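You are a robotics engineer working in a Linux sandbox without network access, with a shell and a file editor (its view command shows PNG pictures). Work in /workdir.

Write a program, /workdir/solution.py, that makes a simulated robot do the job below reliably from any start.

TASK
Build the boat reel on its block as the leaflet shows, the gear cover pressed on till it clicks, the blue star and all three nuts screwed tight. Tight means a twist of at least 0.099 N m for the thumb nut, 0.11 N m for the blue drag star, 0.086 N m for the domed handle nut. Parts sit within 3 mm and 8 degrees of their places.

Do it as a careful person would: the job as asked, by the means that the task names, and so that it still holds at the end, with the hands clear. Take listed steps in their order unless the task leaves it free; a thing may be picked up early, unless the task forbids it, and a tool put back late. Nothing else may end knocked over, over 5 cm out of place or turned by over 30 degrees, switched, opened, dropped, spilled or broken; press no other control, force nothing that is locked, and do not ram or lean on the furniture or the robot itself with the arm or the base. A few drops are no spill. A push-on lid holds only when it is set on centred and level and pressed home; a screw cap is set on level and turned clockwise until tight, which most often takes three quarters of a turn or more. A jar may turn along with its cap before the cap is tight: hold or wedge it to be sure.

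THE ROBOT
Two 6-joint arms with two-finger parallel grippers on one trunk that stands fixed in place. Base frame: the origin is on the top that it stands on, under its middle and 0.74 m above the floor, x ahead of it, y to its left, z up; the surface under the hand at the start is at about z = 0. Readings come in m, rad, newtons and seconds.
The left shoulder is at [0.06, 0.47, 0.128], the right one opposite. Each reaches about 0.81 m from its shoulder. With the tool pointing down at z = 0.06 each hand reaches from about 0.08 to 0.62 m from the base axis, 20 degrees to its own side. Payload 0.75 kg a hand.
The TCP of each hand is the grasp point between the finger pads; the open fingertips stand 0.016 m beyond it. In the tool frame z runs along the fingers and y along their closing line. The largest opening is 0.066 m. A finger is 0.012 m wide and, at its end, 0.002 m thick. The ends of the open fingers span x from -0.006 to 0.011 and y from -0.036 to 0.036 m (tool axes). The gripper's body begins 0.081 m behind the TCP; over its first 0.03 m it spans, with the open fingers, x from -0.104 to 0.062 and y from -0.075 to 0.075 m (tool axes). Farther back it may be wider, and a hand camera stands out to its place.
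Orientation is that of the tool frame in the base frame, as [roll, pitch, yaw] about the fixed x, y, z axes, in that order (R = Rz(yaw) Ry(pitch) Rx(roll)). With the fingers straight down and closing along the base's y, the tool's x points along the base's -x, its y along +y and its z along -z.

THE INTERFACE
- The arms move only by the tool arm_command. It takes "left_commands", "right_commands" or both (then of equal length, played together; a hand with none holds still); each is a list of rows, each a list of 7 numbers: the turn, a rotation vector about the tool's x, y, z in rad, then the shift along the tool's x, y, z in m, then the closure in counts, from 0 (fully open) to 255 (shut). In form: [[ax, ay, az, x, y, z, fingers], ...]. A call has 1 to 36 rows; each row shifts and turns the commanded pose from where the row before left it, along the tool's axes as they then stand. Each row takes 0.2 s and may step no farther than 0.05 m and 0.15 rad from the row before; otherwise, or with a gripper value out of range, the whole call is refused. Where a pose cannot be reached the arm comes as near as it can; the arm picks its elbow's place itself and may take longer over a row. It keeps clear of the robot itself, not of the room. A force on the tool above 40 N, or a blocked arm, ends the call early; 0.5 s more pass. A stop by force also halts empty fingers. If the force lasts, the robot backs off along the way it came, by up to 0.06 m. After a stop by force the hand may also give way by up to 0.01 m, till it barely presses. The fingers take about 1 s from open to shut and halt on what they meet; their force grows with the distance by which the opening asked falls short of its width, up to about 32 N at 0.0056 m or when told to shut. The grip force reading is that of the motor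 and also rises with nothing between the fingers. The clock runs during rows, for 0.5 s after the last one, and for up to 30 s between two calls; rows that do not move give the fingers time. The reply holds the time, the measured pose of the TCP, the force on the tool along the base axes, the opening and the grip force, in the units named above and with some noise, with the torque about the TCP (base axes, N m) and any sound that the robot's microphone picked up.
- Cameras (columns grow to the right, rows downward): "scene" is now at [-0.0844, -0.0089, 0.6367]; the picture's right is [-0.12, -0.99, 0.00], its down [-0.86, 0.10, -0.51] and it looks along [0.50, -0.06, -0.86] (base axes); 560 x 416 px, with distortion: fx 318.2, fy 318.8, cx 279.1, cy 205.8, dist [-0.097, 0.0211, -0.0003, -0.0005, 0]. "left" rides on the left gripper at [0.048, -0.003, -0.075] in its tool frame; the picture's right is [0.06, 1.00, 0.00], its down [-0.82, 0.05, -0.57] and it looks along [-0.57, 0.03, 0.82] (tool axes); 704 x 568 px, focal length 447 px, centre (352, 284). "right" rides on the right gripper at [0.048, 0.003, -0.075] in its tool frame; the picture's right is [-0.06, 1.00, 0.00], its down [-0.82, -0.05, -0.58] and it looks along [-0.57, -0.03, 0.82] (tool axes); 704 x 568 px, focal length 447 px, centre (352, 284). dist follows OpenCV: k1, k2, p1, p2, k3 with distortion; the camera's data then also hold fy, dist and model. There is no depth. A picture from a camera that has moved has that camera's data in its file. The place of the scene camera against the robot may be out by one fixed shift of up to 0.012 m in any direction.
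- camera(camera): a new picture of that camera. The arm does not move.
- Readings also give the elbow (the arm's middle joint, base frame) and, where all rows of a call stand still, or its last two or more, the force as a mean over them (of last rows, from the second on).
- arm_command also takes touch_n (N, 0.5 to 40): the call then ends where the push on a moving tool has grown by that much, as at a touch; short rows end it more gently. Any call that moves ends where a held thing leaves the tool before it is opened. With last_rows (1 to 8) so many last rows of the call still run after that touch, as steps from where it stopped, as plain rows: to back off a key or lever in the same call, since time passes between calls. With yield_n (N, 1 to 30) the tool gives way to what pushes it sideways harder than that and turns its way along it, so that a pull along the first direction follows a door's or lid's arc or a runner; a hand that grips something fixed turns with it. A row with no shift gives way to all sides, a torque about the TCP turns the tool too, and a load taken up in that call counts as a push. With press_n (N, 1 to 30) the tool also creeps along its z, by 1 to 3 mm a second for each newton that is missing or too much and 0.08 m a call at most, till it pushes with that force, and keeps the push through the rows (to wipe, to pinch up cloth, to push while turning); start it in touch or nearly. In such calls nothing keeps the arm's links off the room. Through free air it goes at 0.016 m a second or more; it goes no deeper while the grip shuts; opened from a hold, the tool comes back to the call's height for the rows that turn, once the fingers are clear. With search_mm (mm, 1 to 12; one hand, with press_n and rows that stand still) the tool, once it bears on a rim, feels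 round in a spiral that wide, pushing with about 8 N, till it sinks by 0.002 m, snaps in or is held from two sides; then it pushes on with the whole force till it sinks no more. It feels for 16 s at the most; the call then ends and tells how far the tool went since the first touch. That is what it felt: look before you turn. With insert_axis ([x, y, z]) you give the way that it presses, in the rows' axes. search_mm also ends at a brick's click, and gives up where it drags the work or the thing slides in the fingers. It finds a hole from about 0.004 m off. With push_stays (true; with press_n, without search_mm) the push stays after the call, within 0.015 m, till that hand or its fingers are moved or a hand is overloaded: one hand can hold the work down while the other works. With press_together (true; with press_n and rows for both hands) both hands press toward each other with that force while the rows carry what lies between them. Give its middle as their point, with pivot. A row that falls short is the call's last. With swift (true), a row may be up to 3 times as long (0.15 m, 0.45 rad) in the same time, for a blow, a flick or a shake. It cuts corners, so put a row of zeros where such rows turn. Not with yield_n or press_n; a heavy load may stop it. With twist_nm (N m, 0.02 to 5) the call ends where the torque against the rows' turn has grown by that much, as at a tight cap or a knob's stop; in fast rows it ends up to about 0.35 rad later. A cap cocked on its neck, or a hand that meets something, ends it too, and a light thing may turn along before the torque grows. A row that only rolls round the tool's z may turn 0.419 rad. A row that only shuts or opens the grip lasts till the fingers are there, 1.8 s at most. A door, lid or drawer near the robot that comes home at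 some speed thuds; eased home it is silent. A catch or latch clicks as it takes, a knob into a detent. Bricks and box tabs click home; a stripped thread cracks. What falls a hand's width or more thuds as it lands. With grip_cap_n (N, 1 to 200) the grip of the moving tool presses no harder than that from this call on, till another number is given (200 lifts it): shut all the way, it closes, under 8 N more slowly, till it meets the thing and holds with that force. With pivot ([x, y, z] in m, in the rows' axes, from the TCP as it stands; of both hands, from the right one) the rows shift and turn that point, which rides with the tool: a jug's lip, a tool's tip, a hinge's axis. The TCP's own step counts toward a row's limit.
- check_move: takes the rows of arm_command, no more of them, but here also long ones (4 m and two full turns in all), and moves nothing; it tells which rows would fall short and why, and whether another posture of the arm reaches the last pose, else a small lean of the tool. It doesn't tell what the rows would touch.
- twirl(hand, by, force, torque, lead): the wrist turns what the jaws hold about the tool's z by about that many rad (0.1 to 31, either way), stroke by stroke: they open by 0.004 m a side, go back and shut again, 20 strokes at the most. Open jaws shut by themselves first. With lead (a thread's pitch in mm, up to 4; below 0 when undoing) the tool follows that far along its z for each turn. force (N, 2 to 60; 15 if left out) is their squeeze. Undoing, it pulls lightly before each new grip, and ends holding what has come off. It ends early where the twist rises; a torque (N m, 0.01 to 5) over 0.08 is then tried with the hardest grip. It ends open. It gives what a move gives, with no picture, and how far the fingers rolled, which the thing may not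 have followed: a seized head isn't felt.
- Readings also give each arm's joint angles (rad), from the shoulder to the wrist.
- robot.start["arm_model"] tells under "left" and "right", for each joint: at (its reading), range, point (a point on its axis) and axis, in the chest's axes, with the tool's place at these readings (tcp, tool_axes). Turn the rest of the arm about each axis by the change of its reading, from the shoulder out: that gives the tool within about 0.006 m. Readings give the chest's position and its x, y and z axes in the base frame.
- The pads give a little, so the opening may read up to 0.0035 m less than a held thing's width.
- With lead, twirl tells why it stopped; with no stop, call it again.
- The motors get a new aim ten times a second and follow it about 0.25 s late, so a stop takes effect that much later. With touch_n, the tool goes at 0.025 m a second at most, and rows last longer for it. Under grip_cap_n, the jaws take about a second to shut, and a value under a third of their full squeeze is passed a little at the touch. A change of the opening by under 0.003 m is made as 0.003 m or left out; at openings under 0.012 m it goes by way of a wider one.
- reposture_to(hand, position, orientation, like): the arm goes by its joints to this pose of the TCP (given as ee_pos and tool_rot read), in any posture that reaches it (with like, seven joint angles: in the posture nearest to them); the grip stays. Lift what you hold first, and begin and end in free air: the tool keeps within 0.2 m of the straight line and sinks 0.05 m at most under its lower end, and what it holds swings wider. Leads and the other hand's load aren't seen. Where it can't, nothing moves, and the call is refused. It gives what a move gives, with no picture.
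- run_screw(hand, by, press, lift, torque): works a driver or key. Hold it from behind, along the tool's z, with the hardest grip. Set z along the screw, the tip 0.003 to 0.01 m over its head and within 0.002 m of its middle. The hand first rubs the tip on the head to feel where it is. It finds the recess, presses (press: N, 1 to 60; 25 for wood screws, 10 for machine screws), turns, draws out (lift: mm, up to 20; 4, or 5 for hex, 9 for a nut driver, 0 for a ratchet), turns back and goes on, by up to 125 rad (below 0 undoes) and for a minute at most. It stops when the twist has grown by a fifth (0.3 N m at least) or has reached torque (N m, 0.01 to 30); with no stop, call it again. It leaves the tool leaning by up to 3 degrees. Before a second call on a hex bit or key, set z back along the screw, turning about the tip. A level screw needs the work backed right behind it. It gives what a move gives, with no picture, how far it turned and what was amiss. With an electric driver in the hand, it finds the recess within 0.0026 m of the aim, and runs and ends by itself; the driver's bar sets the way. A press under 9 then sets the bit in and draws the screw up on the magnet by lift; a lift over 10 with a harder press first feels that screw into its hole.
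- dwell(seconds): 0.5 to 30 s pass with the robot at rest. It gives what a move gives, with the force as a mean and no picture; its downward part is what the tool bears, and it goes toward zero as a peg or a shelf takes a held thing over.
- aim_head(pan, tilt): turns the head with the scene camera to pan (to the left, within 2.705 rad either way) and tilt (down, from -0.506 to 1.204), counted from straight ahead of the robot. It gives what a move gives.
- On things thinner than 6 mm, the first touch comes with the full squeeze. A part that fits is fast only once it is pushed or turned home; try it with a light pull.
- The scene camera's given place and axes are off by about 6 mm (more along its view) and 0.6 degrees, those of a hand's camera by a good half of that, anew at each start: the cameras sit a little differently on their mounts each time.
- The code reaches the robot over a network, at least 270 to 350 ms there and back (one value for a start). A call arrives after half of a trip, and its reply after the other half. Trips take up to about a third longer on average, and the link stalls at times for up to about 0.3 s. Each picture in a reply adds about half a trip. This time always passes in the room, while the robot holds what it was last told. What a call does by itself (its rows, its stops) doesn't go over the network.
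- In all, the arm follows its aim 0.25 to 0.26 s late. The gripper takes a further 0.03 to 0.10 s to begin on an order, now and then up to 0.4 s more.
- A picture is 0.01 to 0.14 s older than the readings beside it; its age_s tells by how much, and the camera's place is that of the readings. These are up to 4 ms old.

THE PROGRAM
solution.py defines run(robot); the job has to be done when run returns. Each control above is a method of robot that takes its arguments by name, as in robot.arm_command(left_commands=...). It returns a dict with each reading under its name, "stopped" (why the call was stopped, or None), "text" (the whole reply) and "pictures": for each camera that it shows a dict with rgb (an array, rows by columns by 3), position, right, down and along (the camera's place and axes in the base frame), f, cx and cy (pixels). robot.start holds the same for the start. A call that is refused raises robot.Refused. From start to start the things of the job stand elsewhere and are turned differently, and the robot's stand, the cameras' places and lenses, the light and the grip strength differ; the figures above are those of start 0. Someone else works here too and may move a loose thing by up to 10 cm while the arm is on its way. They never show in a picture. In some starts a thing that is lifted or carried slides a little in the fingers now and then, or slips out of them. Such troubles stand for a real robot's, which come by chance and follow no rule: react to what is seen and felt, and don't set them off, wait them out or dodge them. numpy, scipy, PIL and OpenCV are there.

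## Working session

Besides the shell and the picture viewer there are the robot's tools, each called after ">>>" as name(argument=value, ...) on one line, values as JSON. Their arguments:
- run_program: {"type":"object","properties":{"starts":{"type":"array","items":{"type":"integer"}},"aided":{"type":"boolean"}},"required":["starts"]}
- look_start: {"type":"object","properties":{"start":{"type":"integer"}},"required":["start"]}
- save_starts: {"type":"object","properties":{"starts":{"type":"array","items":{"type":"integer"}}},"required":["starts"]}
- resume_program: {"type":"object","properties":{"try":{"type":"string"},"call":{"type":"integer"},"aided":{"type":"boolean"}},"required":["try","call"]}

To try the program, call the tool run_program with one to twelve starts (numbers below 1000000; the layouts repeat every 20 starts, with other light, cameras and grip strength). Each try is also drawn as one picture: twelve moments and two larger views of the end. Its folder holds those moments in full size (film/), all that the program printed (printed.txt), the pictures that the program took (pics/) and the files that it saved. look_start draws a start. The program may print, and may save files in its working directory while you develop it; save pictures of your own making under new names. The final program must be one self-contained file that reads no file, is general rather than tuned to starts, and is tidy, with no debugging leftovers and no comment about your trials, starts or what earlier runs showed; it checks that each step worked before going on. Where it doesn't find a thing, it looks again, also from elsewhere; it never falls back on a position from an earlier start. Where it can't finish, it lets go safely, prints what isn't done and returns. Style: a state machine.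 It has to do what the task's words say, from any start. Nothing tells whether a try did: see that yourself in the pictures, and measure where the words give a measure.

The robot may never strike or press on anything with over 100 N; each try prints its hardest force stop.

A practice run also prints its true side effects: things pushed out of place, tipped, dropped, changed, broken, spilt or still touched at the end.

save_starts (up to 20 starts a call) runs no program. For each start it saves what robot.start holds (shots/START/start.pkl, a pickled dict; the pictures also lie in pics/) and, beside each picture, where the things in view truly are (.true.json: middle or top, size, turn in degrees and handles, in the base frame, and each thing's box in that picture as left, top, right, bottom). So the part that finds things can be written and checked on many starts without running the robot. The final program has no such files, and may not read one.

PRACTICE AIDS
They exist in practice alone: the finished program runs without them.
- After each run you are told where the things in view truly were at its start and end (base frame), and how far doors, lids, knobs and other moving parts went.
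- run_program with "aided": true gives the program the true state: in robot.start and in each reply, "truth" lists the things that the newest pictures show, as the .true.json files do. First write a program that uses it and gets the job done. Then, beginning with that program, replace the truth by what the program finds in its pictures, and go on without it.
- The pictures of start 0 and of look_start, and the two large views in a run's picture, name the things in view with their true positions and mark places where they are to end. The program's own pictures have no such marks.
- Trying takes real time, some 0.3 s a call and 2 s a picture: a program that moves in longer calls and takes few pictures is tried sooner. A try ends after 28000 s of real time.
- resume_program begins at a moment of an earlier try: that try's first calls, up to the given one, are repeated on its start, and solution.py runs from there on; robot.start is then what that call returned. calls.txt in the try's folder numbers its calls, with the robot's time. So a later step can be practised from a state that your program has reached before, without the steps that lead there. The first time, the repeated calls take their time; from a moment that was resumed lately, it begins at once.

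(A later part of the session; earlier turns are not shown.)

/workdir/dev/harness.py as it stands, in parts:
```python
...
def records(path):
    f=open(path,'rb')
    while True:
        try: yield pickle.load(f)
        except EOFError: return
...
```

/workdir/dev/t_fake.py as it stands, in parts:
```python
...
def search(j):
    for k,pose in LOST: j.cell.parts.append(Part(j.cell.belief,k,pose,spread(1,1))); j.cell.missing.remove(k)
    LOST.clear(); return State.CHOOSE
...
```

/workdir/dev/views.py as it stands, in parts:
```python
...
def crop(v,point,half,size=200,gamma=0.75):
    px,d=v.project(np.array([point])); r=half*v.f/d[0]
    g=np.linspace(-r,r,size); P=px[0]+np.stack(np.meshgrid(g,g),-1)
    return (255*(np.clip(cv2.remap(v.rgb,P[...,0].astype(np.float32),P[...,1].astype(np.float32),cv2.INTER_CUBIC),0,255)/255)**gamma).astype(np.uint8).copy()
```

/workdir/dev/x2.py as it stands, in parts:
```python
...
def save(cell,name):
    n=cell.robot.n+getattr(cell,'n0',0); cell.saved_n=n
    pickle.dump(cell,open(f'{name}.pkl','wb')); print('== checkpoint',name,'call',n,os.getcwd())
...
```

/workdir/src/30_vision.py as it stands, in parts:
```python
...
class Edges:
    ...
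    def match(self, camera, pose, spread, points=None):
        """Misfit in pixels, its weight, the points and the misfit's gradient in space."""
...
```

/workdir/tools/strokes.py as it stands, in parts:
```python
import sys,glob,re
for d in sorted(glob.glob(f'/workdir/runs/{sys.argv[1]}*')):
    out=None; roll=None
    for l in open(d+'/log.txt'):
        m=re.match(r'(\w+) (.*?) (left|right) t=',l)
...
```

```bash
cd /workdir; cat > tools/tr.py <<'E'
import sys,glob,re
# context of each trouble: tr.py RUN PATTERN BEFORE [AFTER]
b=int(sys.argv[3]); a=int(sys.argv[4]) if len(sys.argv)>4 else 0
for d in sorted(glob.glob(f'/workdir/runs/{sys.argv[1]}*')):
    L=open(d+'/log.txt').read().split('\n')
    for i,l in enumerate(L):
        if re.match(r'[A-Z_]+: ',l) and re.search(sys.argv[2],l):
            print('==',d.split('/')[-1],i+1,l)
            for m in L[max(0,i-b):i]+L[i+1:i+1+a]: print(re.sub(r' +',' ',m)[:190])
E
python tools/tr.py 032 "pinion|steel disc|domed" 7
```

```text
== 032_start12 272 CARRY: the pinion lay badly in the fingers
 look 114 pick l: arm [-0. 0.1 -0. ] held pinion [ 0.2 -0.2 -0.1 -0.2 -0.1 -0.1] sup 0.73/18 frame 0.62/53 
 look 115 pick l: arm [ 0.1 -0.2 -0. ] held pinion [ 0.2 -0. -0.2 -0.2 -0.1 -0.1] sup 0.56/18 frame 0.75/101 
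 look 116 refind l: arm [-0. -0.1 0.2] held pinion [-0.3 0.1 -0.5 -0.4 -0.5 -0.1] sup 0.74/19 frame 0.71/102 
 refind : t=1103 gap 11.2 Mz 0.15 Fz -6 part [25.1 11.3 45.6] tilt 7.0 yaw 29.4 tip [27.1 12.3 42.1] lean 30 roll -1.26 
 pick : t=1103 gap 11.2 Mz 0.15 Fz -6 part [25.1 11.3 45.6] tilt 7.0 yaw 29.4 tip [27.1 12.3 42.1] lean 30 roll -1.26 
CARRY pinion left t=1103 call 466 cpu 67 real 1334
 put_back : t=1117 gap 27.1 Mz 0.16 Fz -7 part [24.8 10.7 24.2] tilt 7.0 yaw 29.5 tip [26.5 11.5 49.7] lean 30 roll -1.27 
== 032_start12 645 PICK: the domed nut is not where it was
CHECK crank right t=2212 call 965 cpu 143 real 2782
 look 262 leave_seated r: arm [ 0.1 -0.1 0.3] free crank [ 0.2 -0.6 -0.1 1.9 -0.2 0.2] sup 0.83/81 frame 0.87/95 
 leave_seated : t=2216 gap 31.9 Mz 0.01 Fz -4 part [-0.2 0.6 -0.1] tilt 1.9 yaw 0.0 tip [-0.7 0.6 30.3] lean 6 roll 2.92 
CHOOSE domed nut t=2216 call 968 cpu 144 real 2790
PICK domed nut right t=2216 call 968 cpu 144 real 2790 cost 0.2 from [ -78. -292. -1.] tilt 0
 look 263 reach r: arm [-0.1 -0.2 -0.1] free domed_nut [ 0. -0. -0. -0. -0. -0.] sup 0.03/37 frame 0.00/0 ABSENT ['domed nut 0.03/37']
 pick : t=2226 gap 29.0 Mz -0.09 Fz -1 part [ -78.3 -291.9 -0.5] tilt 0.4 yaw 90.0 tip [ -76.8 -290. 41.5] lean 1 roll -0.45 
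== 032_start22 1097 CARRY: the steel disc lay badly in the fingers
 look 646 pick r: arm [ 0.1 -0.1 0.2] free steel_disc [ 0. 0. -0. -0. -0. 0.] sup 0.96/58 frame 0.00/0 
 close : t=5694 gap 28.0 Mz -0.01 Fz -0 part [85.1 -0. 20.8] tilt 0.4 yaw -104.7 tip [84.3 -0.9 17.4] lean 11 roll 2.71 
 look 647 pick r: arm [-0.1 -0. -0. ] held steel_disc [-0.1 -0.4 0.1 0.4 -0. 0.1] sup 0.94/43 frame 0.00/0 
 look 648 pick r: arm [-0. 0.1 -0.1] held steel_disc [ 0.6 -0.1 0.5 0.2 1.1 -0.1] sup 0.91/44 frame 0.04/1 
 pick : t=5698 gap 28.0 Mz -0.06 Fz -6 part [85.9 0.2 41.1] tilt 1.3 yaw -104.8 tip [85.4 -1.4 38.1] lean 11 roll 2.72 
CARRY steel disc right t=5698 call 1742 cpu 479 real 5472
 put_back : t=5708 gap 44.1 Mz -0.07 Fz -5 part [84.8 -0.1 28.1] tilt 1.0 yaw -104.5 tip [85. -1.4 55.8] lean 10 roll 2.72 
== 032_start23 53 CARRY: the domed nut lay badly in the fingers
 look 25 pick r: arm [ 0.2 0. -0.4] free domed_nut [-0. 0. -0.1 0. 0.1 0.1] sup 0.80/39 frame 0.98/16 
 close : t=277 gap 14.9 Mz 0.00 Fz -0 part [-147.1 -77.2 14. ] tilt 0.7 yaw -180.0 tip [-150.2 -76.7 18.9] lean 21 roll -2.05 
 look 26 pick r: arm [-0.2 -0.1 -0. ] held domed_nut [ 0.1 -0.6 -1. -0.9 -1.5 0.4] sup 0.67/21 frame 0.98/14 
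 look 27 pick r: arm [-0.1 0.2 0. ] held domed_nut [ 0.2 0. -0.7 -0.3 -0.4 0.2] sup 0.66/20 frame 0.97/14 
 pick : t=281 gap 14.9 Mz -0.14 Fz -8 part [-147.5 -77.3 36.8] tilt 3.7 yaw 179.9 tip [-151.5 -77.2 40.4] lean 22 roll -2.02 
CARRY domed nut right t=281 call 88 cpu 36 real 300
 put_back : t=292 gap 29.8 Mz -0.14 Fz -8 part [-145.7 -77. 18.8] tilt 2.0 yaw -179.9 tip [-149.5 -76.9 51.5] lean 20 roll -2.00 
== 032_start23 353 CARRY: the pinion lay badly in the fingers
 look 145 pick l: arm [ 0. -0.1 0.1] held pinion [ 0.6 0.2 -0.3 -0.3 -2.6 -0.4] sup 0.83/19 frame 0.40/14 
 look 146 pick l: arm [ 0. -0.2 -0.1] held pinion [ 0.2 -0. -0.5 0.1 -0.2 -0. ] sup 0.61/18 frame 0.39/22 
 look 147 refind l: arm [ 0.1 -0.1 0.1] held pinion [ 0.2 -0. -0.6 -0. 0.3 -0. ] sup 0.73/18 frame 0.38/22 
 refind : t=1300 gap 10.8 Mz 0.15 Fz -7 part [38.3 30.8 42. ] tilt 0.2 yaw 30.6 tip [39.8 31.9 41.4] lean 29 roll -1.10 
 pick : t=1300 gap 10.8 Mz 0.15 Fz -7 part [38.3 30.8 42. ] tilt 0.2 yaw 30.6 tip [39.8 31.9 41.4] lean 29 roll -1.10 
CARRY pinion left t=1300 call 529 cpu 79 real 1475
 put_back : t=1313 gap 26.9 Mz 0.19 Fz -8 part [38.9 31.4 19.4] tilt 0.7 yaw 30.5 tip [39.2 33.7 47.9] lean 30 roll -1.09 
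== 032_start23 423 CARRY: the steel disc lay badly in the fingers
 look 173 pick r: arm [ 0.2 -0.1 -0.1] free steel_disc [ 0. 0. 0. -0. 0. 0.] sup 0.92/58 frame 0.07/4 
 close : t=1466 gap 28.1 Mz 0.00 Fz 4 part [85. -0. 21.] tilt 0.2 yaw -135.2 tip [84.2 -1.7 18.3] lean 10 roll -2.82 
 look 174 pick r: arm [0. 0. 0.] held steel_disc [ 0.2 0.6 -0.4 0.2 -0.1 0. ] sup 0.92/44 frame 0.00/1 
 look 175 pick r: arm [ 0. -0.1 0.1] held steel_disc [ 0.2 0. -0.4 -0.2 0.5 -0. ] sup 0.91/44 frame 0.14/10 
 pick : t=1470 gap 28.1 Mz 0.06 Fz -7 part [85.4 -0.9 38.7] tilt 0.3 yaw -135.3 tip [84. -2.3 35.1] lean 10 roll -2.82 
CARRY steel disc right t=1470 call 610 cpu 91 real 1700
 put_back : t=1481 gap 44.2 Mz 0.00 Fz -7 part [84.3 1.2 32.3] tilt 0.9 yaw -134.9 tip [82.9 -0.2 56.8] lean 10 roll -2.84 
== 032_start23 442 CARRY: the steel disc lay badly in the fingers
 look 180 pick r: arm [ 0.3 -0. 0.1] free steel_disc [ 0. 0.1 0.3 -0.3 0.3 -0. ] sup 0.95/58 frame 0.00/0 
 close : t=1519 gap 28.8 Mz 0.03 Fz 1 part [85.2 0.9 22. ] tilt 1.0 yaw -90.2 tip [85.2 -1. 19.7] lean 12 roll 2.54 
 look 181 pick r: arm [-0.1 -0. -0.3] held steel_disc [ 0.2 0.2 -1. -0.5 0.3 -0.1] sup 0.95/45 frame 0.00/0 
 look 182 pick r: arm [-0. 0. 0.1] held steel_disc [ 0.2 0. -0.2 -0.1 1. -0. ] sup 0.91/45 frame 0.00/1 
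 pick : t=1523 gap 28.8 Mz -0.07 Fz -8 part [84.5 -1. 43.6] tilt 1.9 yaw -90.3 tip [84.4 -3.1 39.9] lean 11 roll 2.55 
CARRY steel disc right t=1523 call 634 cpu 95 real 1756
 put_back : t=1534 gap 43.7 Mz -0.05 Fz -8 part [84.2 2.5 29.7] tilt 1.5 yaw -89.7 tip [84.4 0.2 54.9] lean 11 roll 2.55 
== 032_start24 403 CARRY: the pinion lay badly in the fingers
 look 170 pick l: arm [-0. 0. 0.1] held pinion [-0.2 -0.8 -0.3 -0.5 -1.3 -0.3] sup 0.83/18 frame 0.00/0 
 look 171 pick l: arm [ 0.1 -0.1 0.1] held pinion [ 0.1 0. -0.5 -0.4 -0.6 -0.2] sup 0.55/18 frame 0.00/0 ABSENT ['leaflet 0.00/11']
 look 172 refind l: arm [ 0.1 -0.2 0.1] held pinion [-0. 0.1 -0.3 -0.5 0.3 -0.2] sup 0.70/18 frame 0.00/0 ABSENT ['leaflet 0.00/11']
 refind : t=1495 gap 11.5 Mz 0.24 Fz -7 part [123.4 99.9 44.3] tilt 10.1 yaw 74.4 tip [124.3 102.5 41.9] lean 30 roll -1.68 
 pick : t=1495 gap 11.5 Mz 0.24 Fz -7 part [123.4 99.9 44.3] tilt 10.1 yaw 74.4 tip [124.3 102.5 41.9] lean 30 roll -1.68 
CARRY pinion left t=1495 call 609 cpu 100 real 1757
 put_back : t=1509 gap 27.3 Mz 0.15 Fz -8 part [121.6 101.1 20.7] tilt 10.1 yaw 75.2 tip [123. 103.5 49.2] lean 29 roll -1.72 
```

```bash
cd /workdir; cat > tools/Z.py <<'E'
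import sys,glob; from PIL import Image
# zoomed crops: Z.py RUN:n RUN:n ...
ims=[]
for a in sys.argv[1:]:
    run,ns=a.split(':'); d=sorted(glob.glob(f'/workdir/runs/{run}*'))[-1]
    ims+=[Image.open(f'{d}/L{int(n):03d}.jpg').crop((272,150,432,310)).resize((400,400),Image.BICUBIC) for n in ns.split(',')]
c=min(len(ims),4); W=Image.new('RGB',(400*c,400*((len(ims)+c-1)//c)))
for k,i in enumerate(ims): W.paste(i,(k%c*400,k//c*400))
W.save('/workdir/pics/m.png')
E
python tools/Z.py 032_start23:144,145,146,147 032_start24:169,170,171,172; grep -A12 "^PICK pinion" runs/032_start23/log.txt | head -8 | cut -c1-170
```

```text
PICK pinion left t=1238 call 497 cpu 74 real 1395 cost 2.3 from [60. 49. 14.] tilt 1
    look 134 reach l: arm [-0.1  0.2 -0.5] free pinion [ 0.  0. -0.  0.  0. -0.] sup 0.61/28 frame 0.00/0 
    look 135 reach l: arm [ 0.1 -0.1  0.1] free pinion [-0.   0.   0.   0.1  0.  -0. ] sup 0.62/30 frame 0.01/1 ABSENT ['leaflet 0.43/25']
    look 136 pick l: arm [-0.1 -0.  -0.1] free pinion [-0.   0.  -0.   0.1  0.  -0.1] sup 0.62/31 frame 0.00/0 ABSENT ['leaflet 0.24/21']
  close : t=1254 gap 11.0 Mz 0.03 Fz 2 part [59.6 48.9 14.3] tilt 1.2 yaw 44.5 tip [62.4 51.4 18.4] lean 19 roll -1.92 
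    look 137 pick l: arm [ 0. -0.  0.] held pinion [ 0.4 -0.2 -0.3 -0.4 -0.7  0.1] sup 0.76/18 frame 0.00/0 
    look 138 pick l: arm [-0.1 -0.   0.2] held pinion [ 0.1  0.  -0.5 -0.2 -0.9  0.1] sup 0.77/18 frame 0.00/1 
  pick : t=1257 gap 11.0 Mz -0.08 Fz -7 part [59.6 48.3 38. ] tilt 0.9 yaw 44.9 tip [62.8 51.5 41.5] lean 19 roll -1.90 
```

View /workdir/pics/m.png

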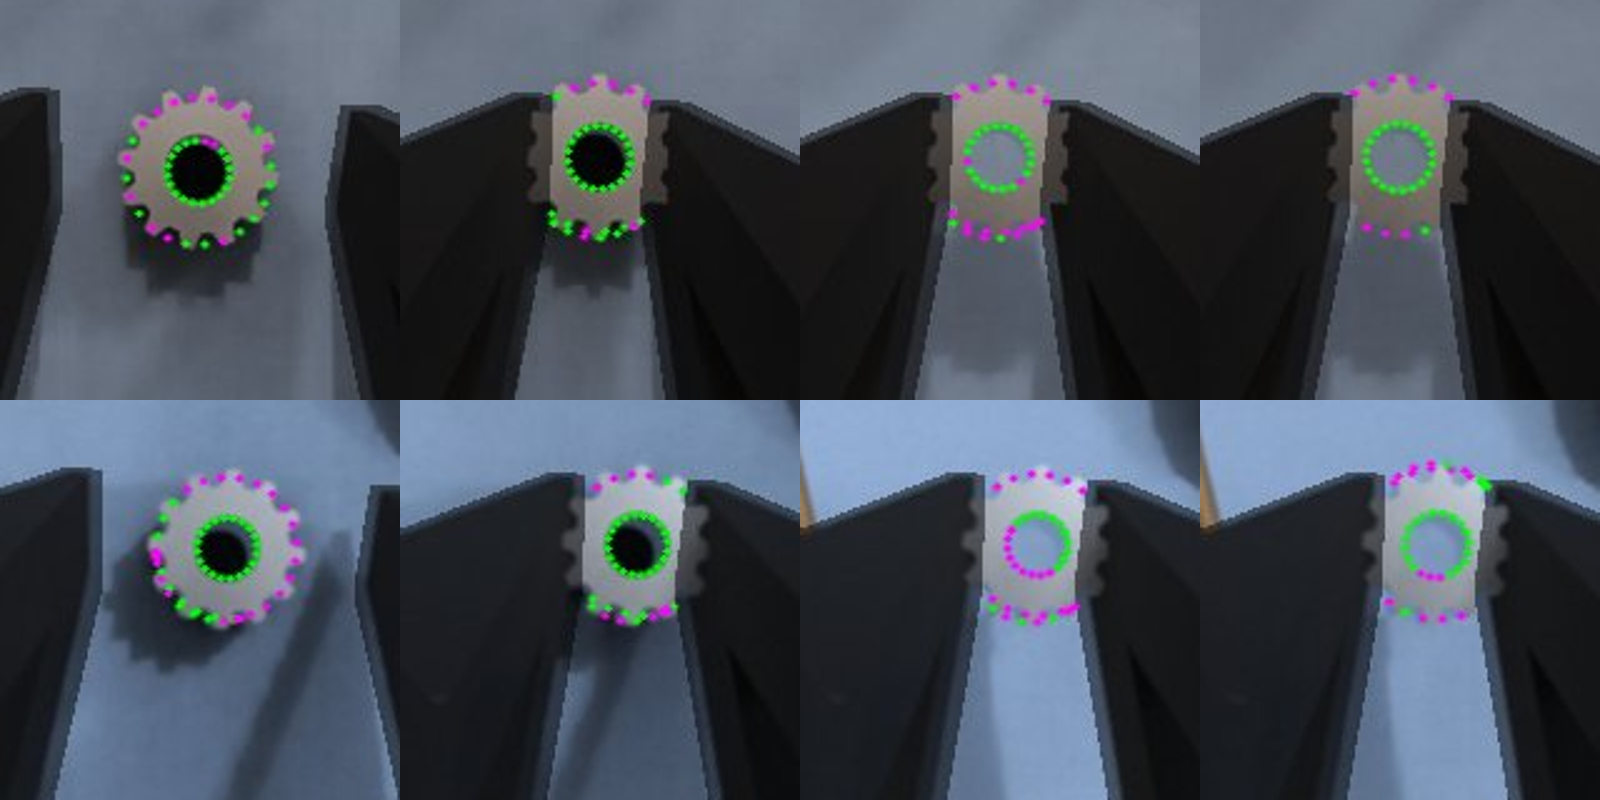

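```bash
cd /workdir; cat > tools/inhand.py <<'E'
import sys,glob,re,numpy as np,collections
np.set_printoptions(precision=2,suppress=True,linewidth=200)
D=collections.defaultdict(list); F=[]
for d in sorted(glob.glob(f'/workdir/runs/{sys.argv[1]}*')):
    k=0
    for l in open(d+'/log.txt'):
        if l.startswith('  close'): k=0
        m=re.search(r'look \d+ (\w+) .*(held|free) (\w+) \[(.*?)\] sup ([\d.]+)/(\d+)',l)
        if m and m[2]=='held' and m[1] in('pick','carry','centre'):
            D[m[3],min(k,2)].append([*map(float,m[4].split()),float(m[5]),int(m[6])]); k+=1
        if m and m[2]=='free' and m[1] in('pick','reach'): D[m[3],-1].append([*map(float,m[4].split()),float(m[5]),int(m[6])])
for key in sorted(D):
    a=np.array(D[key]); print('%-11s %2d n=%3d'%(*key,len(a)),'med',np.median(a[:,:6],0),'sd z %.2f'%a[:,2].std(),'sup min/10%/med',np.percentile(a[:,6],[0,10,50]),'len %d'%np.median(a[:,7]))
E
python tools/inhand.py 032
cat > tools/sink.py <<'E'
import sys,glob; sys.path.insert(0,'/workdir/dev'); import harness,numpy as np,collections
np.set_printoptions(precision=2,suppress=True,linewidth=200)
D=collections.defaultdict(list)
for d in sorted(glob.glob(f'/workdir/runs/{sys.argv[1]}*'))[:int(sys.argv[2])]:
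    last=None; prev=None
    for name,kw,r in harness.records(d+'/rec.pkl'):
        if name=='camera' or 'left_ee_pos' not in r: continue
        if name=='arm_command' and last:
            s='left' if 'left_commands' in kw else 'right'; rows=np.array(kw[s+'_commands']); dz=(np.array(r[s+'_ee_pos'])-last[s+'_ee_pos'])*1e3
            if len(kw)==1 and not np.any(rows[:,:6]): D['close' if rows[0,6]==255 else 'open',last[s+'_finger_gap']>0.06].append(dz)
            elif len(kw)==1 and not np.any(rows[:,[0,1,3,4,5]]): D['roll',0].append(dz)
        last=r
for k,v in D.items():
    v=np.array(v); print(k,len(v),'dz pct',np.percentile(v[:,2],[1,10,50,90,99]),'lat',np.percentile(np.hypot(v[:,0],v[:,1]),[50,90,99]))
E
python tools/sink.py 032_start2[13467] 5
```

```text
black_disc  -1 n= 54 med [0. 0. 0. 0. 0. 0.] sd z 0.22 sup min/10%/med [0.7  0.77 0.93] len 44
black_disc   0 n= 18 med [-0.2  -0.1   0.    0.25 -1.25  0.  ] sd z 0.30 sup min/10%/med [0.7  0.72 0.88] len 32
black_disc   1 n= 18 med [-0.1   0.    0.2   0.15 -0.6   0.  ] sd z 0.14 sup min/10%/med [0.72 0.73 0.9 ] len 32
black_disc   2 n= 57 med [ 0.   0.   0.1  0.  -0.3  0. ] sd z 0.29 sup min/10%/med [0.44 0.56 0.68] len 29
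crank       -1 n= 48 med [0. 0. 0. 0. 0. 0.] sd z 0.28 sup min/10%/med [0.69 0.75 0.8 ] len 88
crank        0 n= 16 med [-0.2   0.    0.1   0.05  0.35  0.  ] sd z 0.65 sup min/10%/med [0.72 0.74 0.77] len 76
crank        1 n= 16 med [-0.05  0.    0.1   0.05 -0.05  0.  ] sd z 0.16 sup min/10%/med [0.66 0.69 0.73] len 76
crank        2 n= 39 med [ 0.   0.  -0.1  0.   0.1  0. ] sd z 0.15 sup min/10%/med [0.26 0.69 0.73] len 75
domed_nut   -1 n= 43 med [0. 0. 0. 0. 0. 0.] sd z 0.08 sup min/10%/med [0.03 0.7  0.86] len 39
domed_nut    0 n= 14 med [ 0.1  -0.2  -0.1  -0.3  -0.25  0.  ] sd z 0.29 sup min/10%/med [0.65 0.68 0.83] len 25
domed_nut    1 n= 14 med [ 0.    0.   -0.15 -0.05 -0.3   0.  ] sd z 0.26 sup min/10%/med [0.66 0.67 0.87] len 25
domed_nut    2 n= 40 med [ 0.    0.   -0.1   0.05  0.    0.  ] sd z 0.23 sup min/10%/med [0.65 0.84 0.91] len 24
drag_star   -1 n= 52 med [0. 0. 0. 0. 0. 0.] sd z 0.10 sup min/10%/med [0.85 0.9  0.93] len 102
drag_star    0 n= 16 med [ 0.1  -0.15 -0.2   0.    0.15 -1.75] sd z 0.16 sup min/10%/med [0.87 0.88 0.92] len 87
drag_star    1 n= 14 med [ 0.1   0.    0.   -0.05  0.1   0.  ] sd z 0.37 sup min/10%/med [0.44 0.87 0.91] len 88
drag_star    2 n= 40 med [0.  0.  0.  0.  0.1 0. ] sd z 0.09 sup min/10%/med [0.77 0.88 0.92] len 88
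gear_cover  -1 n= 39 med [0. 0. 0. 0. 0. 0.] sd z 0.13 sup min/10%/med [0.65 0.84 0.96] len 107
gear_cover   0 n= 13 med [ 0.4  0.6 -0.2  0.   0.3  0. ] sd z 0.41 sup min/10%/med [0.84 0.86 0.97] len 100
gear_cover   1 n= 13 med [ 0.   0.   0.   0.  -0.1  0.1] sd z 0.28 sup min/10%/med [0.85 0.93 0.95] len 97
gear_cover   2 n= 40 med [0. 0. 0. 0. 0. 0.] sd z 0.07 sup min/10%/med [0.83 0.94 0.97] len 94
main_gear   -1 n= 36 med [0. 0. 0. 0. 0. 0.] sd z 0.02 sup min/10%/med [0.6  0.66 0.75] len 34
main_gear    0 n= 12 med [ 0.2  0.1 -0.3 -0.1  0.2  0. ] sd z 0.17 sup min/10%/med [0.74 0.74 0.81] len 32
main_gear    1 n= 12 med [ 0.1   0.   -0.15 -0.05  0.    0.  ] sd z 0.09 sup min/10%/med [0.74 0.74 0.8 ] len 32
main_gear    2 n= 49 med [ 0.   0.  -0.1  0.   0.   0. ] sd z 0.09 sup min/10%/med [0.24 0.72 0.77] len 30
pinion      -1 n= 45 med [0. 0. 0. 0. 0. 0.] sd z 0.40 sup min/10%/med [0.58 0.62 0.68] len 28
pinion       0 n= 15 med [ 0.2 -0.2 -0.3 -0.2 -0.4  0. ] sd z 0.22 sup min/10%/med [0.67 0.71 0.81] len 19
pinion       1 n= 15 med [ 0.1  0.  -0.4 -0.1 -0.5  0. ] sd z 0.22 sup min/10%/med [0.55 0.58 0.77] len 19
pinion       2 n= 39 med [ 0.1  0.  -0.2  0.  -0.1  0. ] sd z 0.28 sup min/10%/med [0.75 0.76 0.84] len 19
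side_plate  -1 n= 39 med [0. 0. 0. 0. 0. 0.] sd z 0.09 sup min/10%/med [0.81 0.85 0.9 ] len 134
side_plate   0 n= 13 med [-0.1  0.1 -0.1  0.  -0.1 -0.1] sd z 0.16 sup min/10%/med [0.83 0.83 0.86] len 121
side_plate   1 n= 12 med [0. 0. 0. 0. 0. 0.] sd z 0.05 sup min/10%/med [0.83 0.84 0.86] len 121
side_plate   2 n= 45 med [0. 0. 0. 0. 0. 0.] sd z 0.03 sup min/10%/med [0.82 0.83 0.85] len 121
sleeve      -1 n= 36 med [0. 0. 0. 0. 0. 0.] sd z 0.13 sup min/10%/med [0.85 0.91 0.93] len 55
sleeve       0 n= 12 med [-0.05  0.05 -0.2   0.05  0.3   0.  ] sd z 0.27 sup min/10%/med [0.88 0.9  0.94] len 39
sleeve       1 n= 12 med [ 0.   0.  -0.1  0.1  0.   0. ] sd z 0.17 sup min/10%/med [0.86 0.9  0.93] len 40
sleeve       2 n= 44 med [0. 0. 0. 0. 0. 0.] sd z 0.18 sup min/10%/med [0.87 0.88 0.91] len 40
spool       -1 n= 42 med [0.  0.  0.1 0.  0.  0. ] sd z 0.18 sup min/10%/med [0.79 0.83 0.87] len 97
spool        0 n= 14 med [ 0.05  0.   -0.1   0.05 -0.05  0.  ] sd z 0.26 sup min/10%/med [0.83 0.84 0.86] len 86
spool        1 n= 14 med [0. 0. 0. 0. 0. 0.] sd z 0.05 sup min/10%/med [0.82 0.83 0.87] len 86
spool        2 n= 56 med [0. 0. 0. 0. 0. 0.] sd z 0.18 sup min/10%/med [0.81 0.83 0.86] len 86
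steel_disc  -1 n= 42 med [0. 0. 0. 0. 0. 0.] sd z 0.16 sup min/10%/med [0.81 0.91 0.95] len 56
steel_disc   0 n= 14 med [-0.05  0.   -0.05  0.2   0.05  0.  ] sd z 0.41 sup min/10%/med [0.91 0.91 0.94] len 44
steel_disc   1 n= 14 med [ 0.15  0.   -0.15  0.1   0.    0.  ] sd z 0.22 sup min/10%/med [0.81 0.84 0.91] len 44
steel_disc   2 n= 40 med [0. 0. 0. 0. 0. 0.] sd z 0.33 sup min/10%/med [0.83 0.86 0.9 ] len 44
thumb_nut   -1 n=146 med [0. 0. 0. 0. 0. 0.] sd z 0.30 sup min/10%/med [0.08 0.66 0.84] len 53
thumb_nut    0 n= 46 med [ 0.1  -0.1  -0.1  -0.15  0.    0.  ] sd z 0.34 sup min/10%/med [0.53 0.8  0.86] len 37
thumb_nut    1 n= 46 med [0. 0. 0. 0. 0. 0.] sd z 0.21 sup min/10%/med [0.69 0.8  0.85] len 37
thumb_nut    2 n=131 med [0. 0. 0. 0. 0. 0.] sd z 0.19 sup min/10%/med [0.71 0.78 0.88] len 38
('open', True) 42 dz pct [-1.25 -0.5  -0.1   0.2   0.4 ] lat [0.2  1.04 1.33]
('close', True) 74 dz pct [-1.95 -0.5   0.1   0.47  1.22] lat [0.62 1.27 2.15]
('open', False) 401 dz pct [-2.5 -1.1  0.   0.3  1.1] lat [0.41 1.3  3.72]
('close', False) 260 dz pct [-1.34 -0.5   0.    0.4   1.  ] lat [0.45 1.12 1.92]
('roll', 0) 174 dz pct [-1.99 -1.07  0.    1.    1.95] lat [1.   1.92 3.14]
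```

```bash
cd /workdir; python tools/tr.py 032 "thumb nut" 4 | cut -c1-175 | head -60
```

```text
== 032_start24 202 PICK: the thumb nut is not where it was
 look 87 reach l: arm [ 0.1 -0.2 -0.5] free thumb_nut [-0. 0.1 0. -0. -0. 0. ] sup 0.56/52 frame 0.00/0 
 look 88 reach l: arm [-0.2 0.1 -0.1] free thumb_nut [-0.1 -0. 0. 0.2 0.1 0.1] sup 0.48/61 frame 0.00/0 
 look 89 pick l: arm [ 0.1 -0. -0.1] free thumb_nut [ 0. 0. -0. 0. 0. 0.] sup 0.44/66 frame 0.00/0 ABSENT ['thumb nut 0.44/66']
 pick : t=843 gap 30.1 Mz -0.04 Fz 2 part [180.5 41.3 15.1] tilt 178.3 yaw 134.9 tip [177.8 43.9 0.9] lean 17 roll 2.36 
== 032_start24 228 SET_DOWN: the thumb nut is not where it was
SET_DOWN thumb nut left t=921 call 355 cpu 68 real 971
 lower -0.5: t=921 gap 13.9 Mz -0.14 Fz 4 part [ 1.5 0.8 -8.4] tilt 0.5 yaw -0.2 tip [-2.8 1.3 3. ] lean 22 roll 1.72 
 look 99 set_down l: arm [ 0.2 -0.3 -0.1] free thumb_nut [ 0. -0.1 -0. -0. 0. -0. ] sup 0.35/61 frame 0.57/101 ABSENT ['thumb nut 0.35/61']
 set_down : t=926 gap 29.8 Mz 0.12 Fz -7 part [ 1.2 0.4 -7.3] tilt 0.3 yaw -0.2 tip [ -2.6 0.8 -25.9] lean 22 roll 1.69 
== 032_start28 178 PICK: the thumb nut is not where it was
CHOOSE thumb nut t=714 call 278 cpu 61 real 772
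PICK thumb nut right t=714 call 278 cpu 61 real 772 cost 21.8 from [37. 33. 33.] tilt 179
 look 80 reach r: arm [0.3 0.7 0.9] free thumb_nut [-0. -0. -0. -0. -0. -0.] sup 0.27/66 frame 0.54/77 ABSENT ['thumb nut 0.27/66']
 pick : t=731 gap 30.1 Mz -0.26 Fz 0 part [36.7 33.3 32.7] tilt 179.4 yaw -95.8 tip [31.2 40.4 60.2] lean 50 roll -1.69 
== 032_start28 234 PICK: the thumb nut is not where it was
CHOOSE thumb nut t=875 call 340 cpu 73 real 934
PICK thumb nut right t=875 call 340 cpu 74 real 935 cost 8.0 from [ 22. -104. 26.] tilt 90
 look 103 reach r: arm [-0.3 0.2 -0.3] free thumb_nut [-0. -0. 0. 0. -0. -0.] sup 0.43/37 frame 0.75/31 ABSENT ['thumb nut 0.43/37', 'crank 0.32/12']
 pick : t=888 gap 29.9 Mz 0.25 Fz -3 part [ 21.9 -103.6 26.5] tilt 89.9 yaw -89.6 tip [ 21. -110.2 57.5] lean 40 roll 1.59 
== 032_start30 97 PICK: the thumb nut is not where it was
PICK thumb nut left t=364 call 140 cpu 50 real 432 cost 0.0 from [131. 103. 14.] tilt 0
 look 47 reach l: arm [ 0.2 -0.4 -0.2] free thumb_nut [-0.1 0. 0.1 0. -0.2 -0. ] sup 0.83/47 frame 0.00/0 
 look 48 reach l: arm [ 0.2 0.1 -0.2] free thumb_nut [-0. -0. 0. 0. 0. 0.] sup 0.08/52 frame 0.00/0 ABSENT ['thumb nut 0.08/52']
 pick : t=382 gap 29.9 Mz 0.05 Fz 4 part [131.1 103.4 14. ] tilt 0.2 yaw 165.0 tip [131.7 103.8 35.1] lean 0 roll 2.58 
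== 032_start39 198 PICK: the thumb nut is not where it was
CHOOSE thumb nut t=707 call 299 cpu 57 real 767
PICK thumb nut left t=707 call 299 cpu 57 real 767 cost 7.5 from [26. 81. 26.] tilt 90
 look 86 reach l: arm [0. 0.5 0.1] free thumb_nut [ 0. -0. 0. -0. -0. 0.] sup 0.35/59 frame 0.45/123 ABSENT ['thumb nut 0.35/59']
 pick : t=719 gap 29.9 Mz -0.16 Fz 3 part [25.9 81. 26.2] tilt 89.6 yaw -120.2 tip [29.2 86.5 59.1] lean 49 roll 1.92 
```

```bash
cd /workdir; python tools/tr.py 032_start[0-9][0-79] "drag star|crank is not|on its way|black disc [dl]|side plate" 6 | cut -c1-185 | head -70;  python tools/tr.py 032_start5 "crank is not" 8 | cut -c1-185
```

```text
== 032_start12 357 CARRY: the black disc lay badly in the fingers
 look 147 carry l: arm [0.1 0. 0.1] held black_disc [-0.1 0.3 0.5 -1.2 0.4 -0.5] sup 0.55/27 frame 0.85/108 
 look 148 refind l: arm [-0. 0.1 0.1] held black_disc [-0.4 -0. 0.2 -0.2 -0.4 -0.2] sup 0.60/33 frame 0.85/108 
 refind : t=1309 gap 29.0 Mz -0.08 Fz 2 part [ 0.8 -2.2 58.7] tilt 29.1 yaw 2.4 tip [ 1.1 -2.2 57. ] lean 20 roll -2.24 
 carry 49.0: t=1309 gap 29.0 Mz -0.08 Fz 2 part [ 0.8 -2.2 58.7] tilt 29.1 yaw 2.4 tip [ 1.1 -2.2 57. ] lean 20 roll -2.24 
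CARRY black disc left t=1309 call 555 cpu 86 real 1619
 put_back : t=1325 gap 44.2 Mz 0.03 Fz -8 part [117.2 -29.2 32.5] tilt 42.6 yaw 1.7 tip [118.6 -28. 59.8] lean 6 roll -1.91 
== 032_start12 381 CARRY: the black disc lay badly in the fingers
 look 156 carry l: arm [-0.1 -0.2 0.1] held black_disc [-0.3 0.1 0.5 -1. -0.7 -0.3] sup 0.52/32 frame 0.84/97 
 look 157 refind l: arm [-0. 0. -0.2] held black_disc [ 0.5 -0.2 -0.4 0.5 0.1 0.2] sup 0.60/27 frame 0.84/97 
 refind : t=1372 gap 29.0 Mz -0.03 Fz 3 part [-1. 0.5 65.9] tilt 13.4 yaw -0.2 tip [ 1.3 1.1 56.4] lean 11 roll -2.60 
 carry 49.0: t=1372 gap 29.0 Mz -0.03 Fz 3 part [-1. 0.5 65.9] tilt 13.4 yaw -0.2 tip [ 1.3 1.1 56.4] lean 11 roll -2.60 
CARRY black disc left t=1372 call 583 cpu 93 real 1694
 put_back : t=1392 gap 43.9 Mz 0.03 Fz -7 part [105.3 -57.6 28.5] tilt 19.0 yaw -153.1 tip [102.2 -60.6 48.9] lean 6 roll 0.35 
== 032_start12 405 CARRY: the black disc lay badly in the fingers
 look 165 carry l: arm [ 0.1 -0.1 0.1] held black_disc [-0.4 -0. 0.2 -0.4 -2.4 -0. ] sup 0.61/30 frame 0.90/109 
 look 166 refind l: arm [0. 0.1 0.1] held black_disc [ 0.2 0. -0.1 0.1 -0.8 0.1] sup 0.59/31 frame 0.90/109 
 refind : t=1434 gap 28.3 Mz -0.04 Fz 3 part [ 0.2 1.8 65.8] tilt 33.4 yaw 0.7 tip [-0.3 1.6 64.3] lean 12 roll -2.32 
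 carry 49.0: t=1434 gap 28.3 Mz -0.04 Fz 3 part [ 0.2 1.8 65.8] tilt 33.4 yaw 0.7 tip [-0.3 1.6 64.3] lean 12 roll -2.32 
CARRY black disc left t=1434 call 609 cpu 100 real 1767
 put_back : t=1449 gap 44.2 Mz 0.05 Fz -8 part [119.6 -28.5 30.9] tilt 39.4 yaw -4.9 tip [120. -27.3 55.1] lean 6 roll -1.82 
== 032_start12 429 CARRY: the black disc lay badly in the fingers
 look 174 carry l: arm [-0. -0. 0.2] held black_disc [-0.4 0. 0.7 -0.2 -1.4 -0. ] sup 0.56/31 frame 0.84/98 
 look 175 refind l: arm [-0.1 0.1 -0.3] held black_disc [ 0.6 -0. -0.4 0.1 -0.3 0. ] sup 0.66/25 frame 0.82/98 
 refind : t=1492 gap 28.2 Mz 0.00 Fz 5 part [-0.1 -0.4 66.6] tilt 17.1 yaw -0.4 tip [ 1.5 -0.2 57.9] lean 12 roll -2.59 
 carry 49.0: t=1492 gap 28.2 Mz 0.00 Fz 5 part [-0.1 -0.4 66.6] tilt 17.1 yaw -0.4 tip [ 1.5 -0.2 57.9] lean 12 roll -2.59 
CARRY black disc left t=1492 call 635 cpu 106 real 1838
 put_back : t=1511 gap 44.2 Mz -0.03 Fz -6 part [105.5 -58.3 29.5] tilt 29.2 yaw -142.1 tip [103. -60.6 51.5] lean 1 roll 0.20 
== 032_start22 1271 CARRY: the crank is not to be made out between the fingers
 look 714 pick r: arm [-0. 0. 0.] held crank [-0.1 -0. 0.1 -0. -0.1 -0. ] sup 0.66/80 frame 0.45/2 
 pick : t=6292 gap 15.7 Mz -0.08 Fz -7 part [ 80.6 -151. 46.3] tilt 1.9 yaw -0.0 tip [ 80.7 -148.3 46.3] lean 7 roll -0.91 
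CARRY crank right t=6292 call 2001 cpu 504 real 6559
 look 715 carry r: arm [ 0.4 -0.2 0.1] held crank [ 0. -0. -0. -0. -0. -0.] sup 0.26/78 frame 0.88/94 ABSENT ['crank 0.26/78']
 refind : t=6297 gap 15.4 Mz 0.11 Fz 4 part [-0.6 -0.4 21.5] tilt 0.2 yaw 0.3 tip [-0.6 2.3 21.6] lean 9 roll -0.45 
 carry 12.5: t=6297 gap 15.4 Mz 0.11 Fz 4 part [-0.6 -0.4 21.5] tilt 0.2 yaw 0.3 tip [-0.6 2.3 21.6] lean 9 roll -0.45 
== 032_start22 1277 CARRY: the crank is not to be made out between the fingers
CARRY: the crank is not to be made out between the fingers
RECOVER crank right t=6297 call 2003 cpu 507 real 6568 | None
CARRY crank right t=6304 call 2005 cpu 507 real 6576
 look 716 carry r: arm [-0.1 -0.1 -0.1] held crank [ 0. 0. -0. -0. 0. -0.] sup 0.44/74 frame 0.87/97 ABSENT ['crank 0.44/74']
 refind : t=6306 gap 15.4 Mz 0.08 Fz 4 part [-0.2 -0.5 26.4] tilt 0.2 yaw 0.2 tip [-0.2 2.2 26.5] lean 9 roll -0.45 
 carry 12.5: t=6306 gap 15.4 Mz 0.08 Fz 4 part [-0.2 -0.5 26.4] tilt 0.2 yaw 0.2 tip [-0.2 2.2 26.5] lean 9 roll -0.45 
== 032_start23 181 PICK: the arm was stopped on its way
CHECK thumb nut left t=766 call 287 cpu 53 real 765
 look 76 leave_seated l: arm [ 0.2 -0. -0.1] free thumb_nut [-0. -0.1 0.6 0.4 0.2 -0. ] sup 0.93/49 frame 0.93/76 
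 leave_seated : t=771 gap 30.0 Mz -0.01 Fz -6 part [-0.1 -0.1 0.6] tilt 0.5 yaw -81.2 tip [ 1.2 -0.1 33.3] lean 1 roll -1.85 
CHOOSE thumb nut t=771 call 290 cpu 54 real 770
PICK thumb nut left t=771 call 290 cpu 54 real 770 cost 26.2 from [-120. 303. 15.] tilt 179
 pick : t=782 gap 30.0 Mz -0.18 Fz -5 part [-119.9 302.9 15.4] tilt 179.0 yaw 178.8 tip [-120.9 300.3 43.1] lean 50 roll 2.77 left hand out of reach, approached as far as the arm can: r
== 032_start26 450 SCREW: the drag star is not where it was
 close : t=1596 gap 41.5 Mz -0.01 Fz 2 part [-0.2 0.2 1.4] tilt 0.4 yaw -123.1 tip [0.7 5. 1. ] lean 2 roll -2.91 
 _stroke 143.0: t=1607 gap 41.2 Mz -0.23 Fz 5 part [-0.2 0.2 0.8] tilt 0.4 yaw 11.7 tip [-3.1 -3.1 -0. ] lean 3 roll 0.99 stopped in row 29 (right hand): the torque grew by the amount a
 look 185 _regrip r: arm [-0.1 -0.5 -0. ] free drag_star [ 0.1 0.2 0.4 -0.2 0.4 -6.5] sup 0.94/100 frame 0.96/117 
 close : t=1616 gap 41.8 Mz 0.02 Fz -2 part [0. 0.1 1.1] tilt 0.4 yaw 5.3 tip [-1.3 -5.6 -1.8] lean 3 roll 0.83 
 _stroke 143.0: t=1620 gap 41.2 Mz -0.22 Fz 4 part [0.1 0.1 1.1] tilt 0.4 yaw -12.1 tip [-4.4 -0.3 -0.2] lean 3 roll 1.14 stopped in row 8 (right hand): the torque grew by the amount as
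 look 186 _regrip r: arm [-0.1 -0.1 -0.2] free drag_star [ 0. 0. -0. -0. 0. -0.] sup 0.34/97 frame 0.96/117 ABSENT ['drag star 0.34/97']
== 032_start39 87 PICK: the move with the side plate was cut short
 look 40 reach l: arm [-0.1 -0.5 -0.2] free side_plate [ 0.1 0. 0. -0. 0.1 -0.2] sup 0.91/130 frame 0.00/0 
 look 41 reach l: arm [ 0.1 -0.2 0. ] free side_plate [ 0. 0. 0. 0. 0. -0.1] sup 0.90/138 frame 0.00/0 
 look 42 pick l: arm [-0.2 -0.1 0.1] free side_plate [ 0. 0. 0. 0. 0. -0.] sup 0.84/126 frame 0.00/0 
 close : t=333 gap 56.3 Mz 0.07 Fz 3 part [ -0. 189.5 20.7] tilt 0.0 yaw 0.1 tip [ -0.2 181.8 19.1] lean 10 roll -2.25 
 look 43 pick l: arm [ 0.1 -0. 0.1] held side_plate [-0.3 0.2 -0.1 -0.3 -0.1 0.1] sup 0.86/122 frame 0.00/0 
 pick : t=337 gap 0.0 Mz 0.05 Fz -1 part [ -0. 191.3 45.5] tilt 0.7 yaw -0.1 tip [ -0. 183.3 43.8] lean 10 roll -2.27 stopped in row 8 (left hand): the held thing left the tool; the com
== 032_start39 371 FIT: the black disc does not go on to its pin
 lower 31.5: t=1274 gap 28.9 Mz -0.01 Fz 7 part [-0.8 -0.3 34.1] tilt 0.1 yaw 0.1 tip [ 1.1 -0.2 32.9] lean 17 roll 2.96 
 lower 5.0: t=1278 gap 27.9 Mz 0.02 Fz 20 part [-3.9 -0.1 26.5] tilt 2.5 yaw 0.1 tip [-2. 0. 25.3] lean 19 roll 2.96 
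 look 157 press l: arm [-0.1 -0.2 0.1] held black_disc [-0. 0. 0. -0. -0. -0.] sup 0.10/28 frame 0.67/103 ABSENT ['black disc 0.10/28']
 look 158 refind l: arm [-0. 0. 0.] held black_disc [-0. -0.1 -0.4 0.2 -0. 0.1] sup 0.81/30 frame 0.69/101 
 refind : t=1296 gap 27.9 Mz 0.06 Fz 13 part [ 1.6 -0.3 29.2] tilt 25.1 yaw -2.9 tip [-2. 0.3 25.2] lean 19 roll 2.98 
 press 6.0: t=1296 gap 27.9 Mz 0.06 Fz 13 part [ 1.6 -0.3 29.2] tilt 25.1 yaw -2.9 tip [-2. 0.3 25.2] lean 19 roll 2.98 
== 032_start5 445 FIT: the crank is not to be made out between the fingers
 carry 12.5: t=1683 gap 15.7 Mz 0.04 Fz 2 part [ 0.6 -0.1 13.9] tilt 0.3 yaw 0.3 tip [ 0.6 3. 12. ] lean 9 roll -0.46 
FIT crank right t=1683 call 727 cpu 85 real 2209
 look 184 centre r: arm [ 0. -0. 0.1] held crank [-0.1 0. 0.1 -0. -0.1 0. ] sup 0.71/74 frame 0.87/80 
 centre 12.5: t=1688 gap 15.7 Mz -0.03 Fz -3 part [-0.2 0.1 11.9] tilt 0.5 yaw 0.2 tip [-0.2 3. 10. ] lean 9 roll -0.46 
 lower 5.5: t=1692 gap 15.7 Mz 0.06 Fz 6 part [ 0.5 1.3 12.2] tilt 0.9 yaw 0.2 tip [ 0.5 4.3 10.4] lean 10 roll -0.46 
 look 185 press r: arm [-0. 0. 0.1] held crank [-0. -0. 0. 0. 0. 0.] sup 0.42/72 frame 0.90/78 ABSENT ['crank 0.42/72']
 refind : t=1706 gap 15.7 Mz -0.02 Fz -1 part [1.5 5. 9.1] tilt 3.8 yaw 0.4 tip [1.5 8.1 7.4] lean 13 roll -0.48 stopped in row 2 (right hand): it sank and bears again, or is held fro
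 press 6.0: t=1706 gap 15.7 Mz -0.02 Fz -1 part [1.5 5. 9.1] tilt 3.8 yaw 0.4 tip [1.5 8.1 7.4] lean 13 roll -0.48 stopped in row 2 (right hand): it sank and bears again, or is held fro
== 032_start5 451 CARRY: the crank is not to be made out between the fingers
 refind : t=1706 gap 15.7 Mz -0.02 Fz -1 part [1.5 5. 9.1] tilt 3.8 yaw 0.4 tip [1.5 8.1 7.4] lean 13 roll -0.48 stopped in row 2 (right hand): it sank and bears again, or is held fro
 press 6.0: t=1706 gap 15.7 Mz -0.02 Fz -1 part [1.5 5. 9.1] tilt 3.8 yaw 0.4 tip [1.5 8.1 7.4] lean 13 roll -0.48 stopped in row 2 (right hand): it sank and bears again, or is held fro
FIT: the crank is not to be made out between the fingers
RECOVER crank right t=1706 call 734 cpu 87 real 2258 | stopped in row 2 (right hand): it sank and bears again, or is held from two sides; the commanded pose is now the measured one
CARRY crank right t=1712 call 736 cpu 87 real 2262
 look 186 carry r: arm [-0. -0.1 -0.1] held crank [ 0. -0. 0. -0. 0. -0.] sup 0.45/71 frame 0.90/90 ABSENT ['crank 0.45/71']
 refind : t=1715 gap 15.7 Mz 0.02 Fz 4 part [ 1.5 -0.3 25.3] tilt 0.1 yaw -0.0 tip [ 1.5 2.7 23.4] lean 9 roll -0.46 
 carry 12.5: t=1715 gap 15.7 Mz 0.02 Fz 4 part [ 1.5 -0.3 25.3] tilt 0.1 yaw -0.0 tip [ 1.5 2.7 23.4] lean 9 roll -0.46 
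```

```bash
cd /workdir; python tools/Z.py 032_start12:145,146,147,148,156,157 032_start39:157,158 032_start24:89,99 032_start28:80,103
```

```text
(no output)
```

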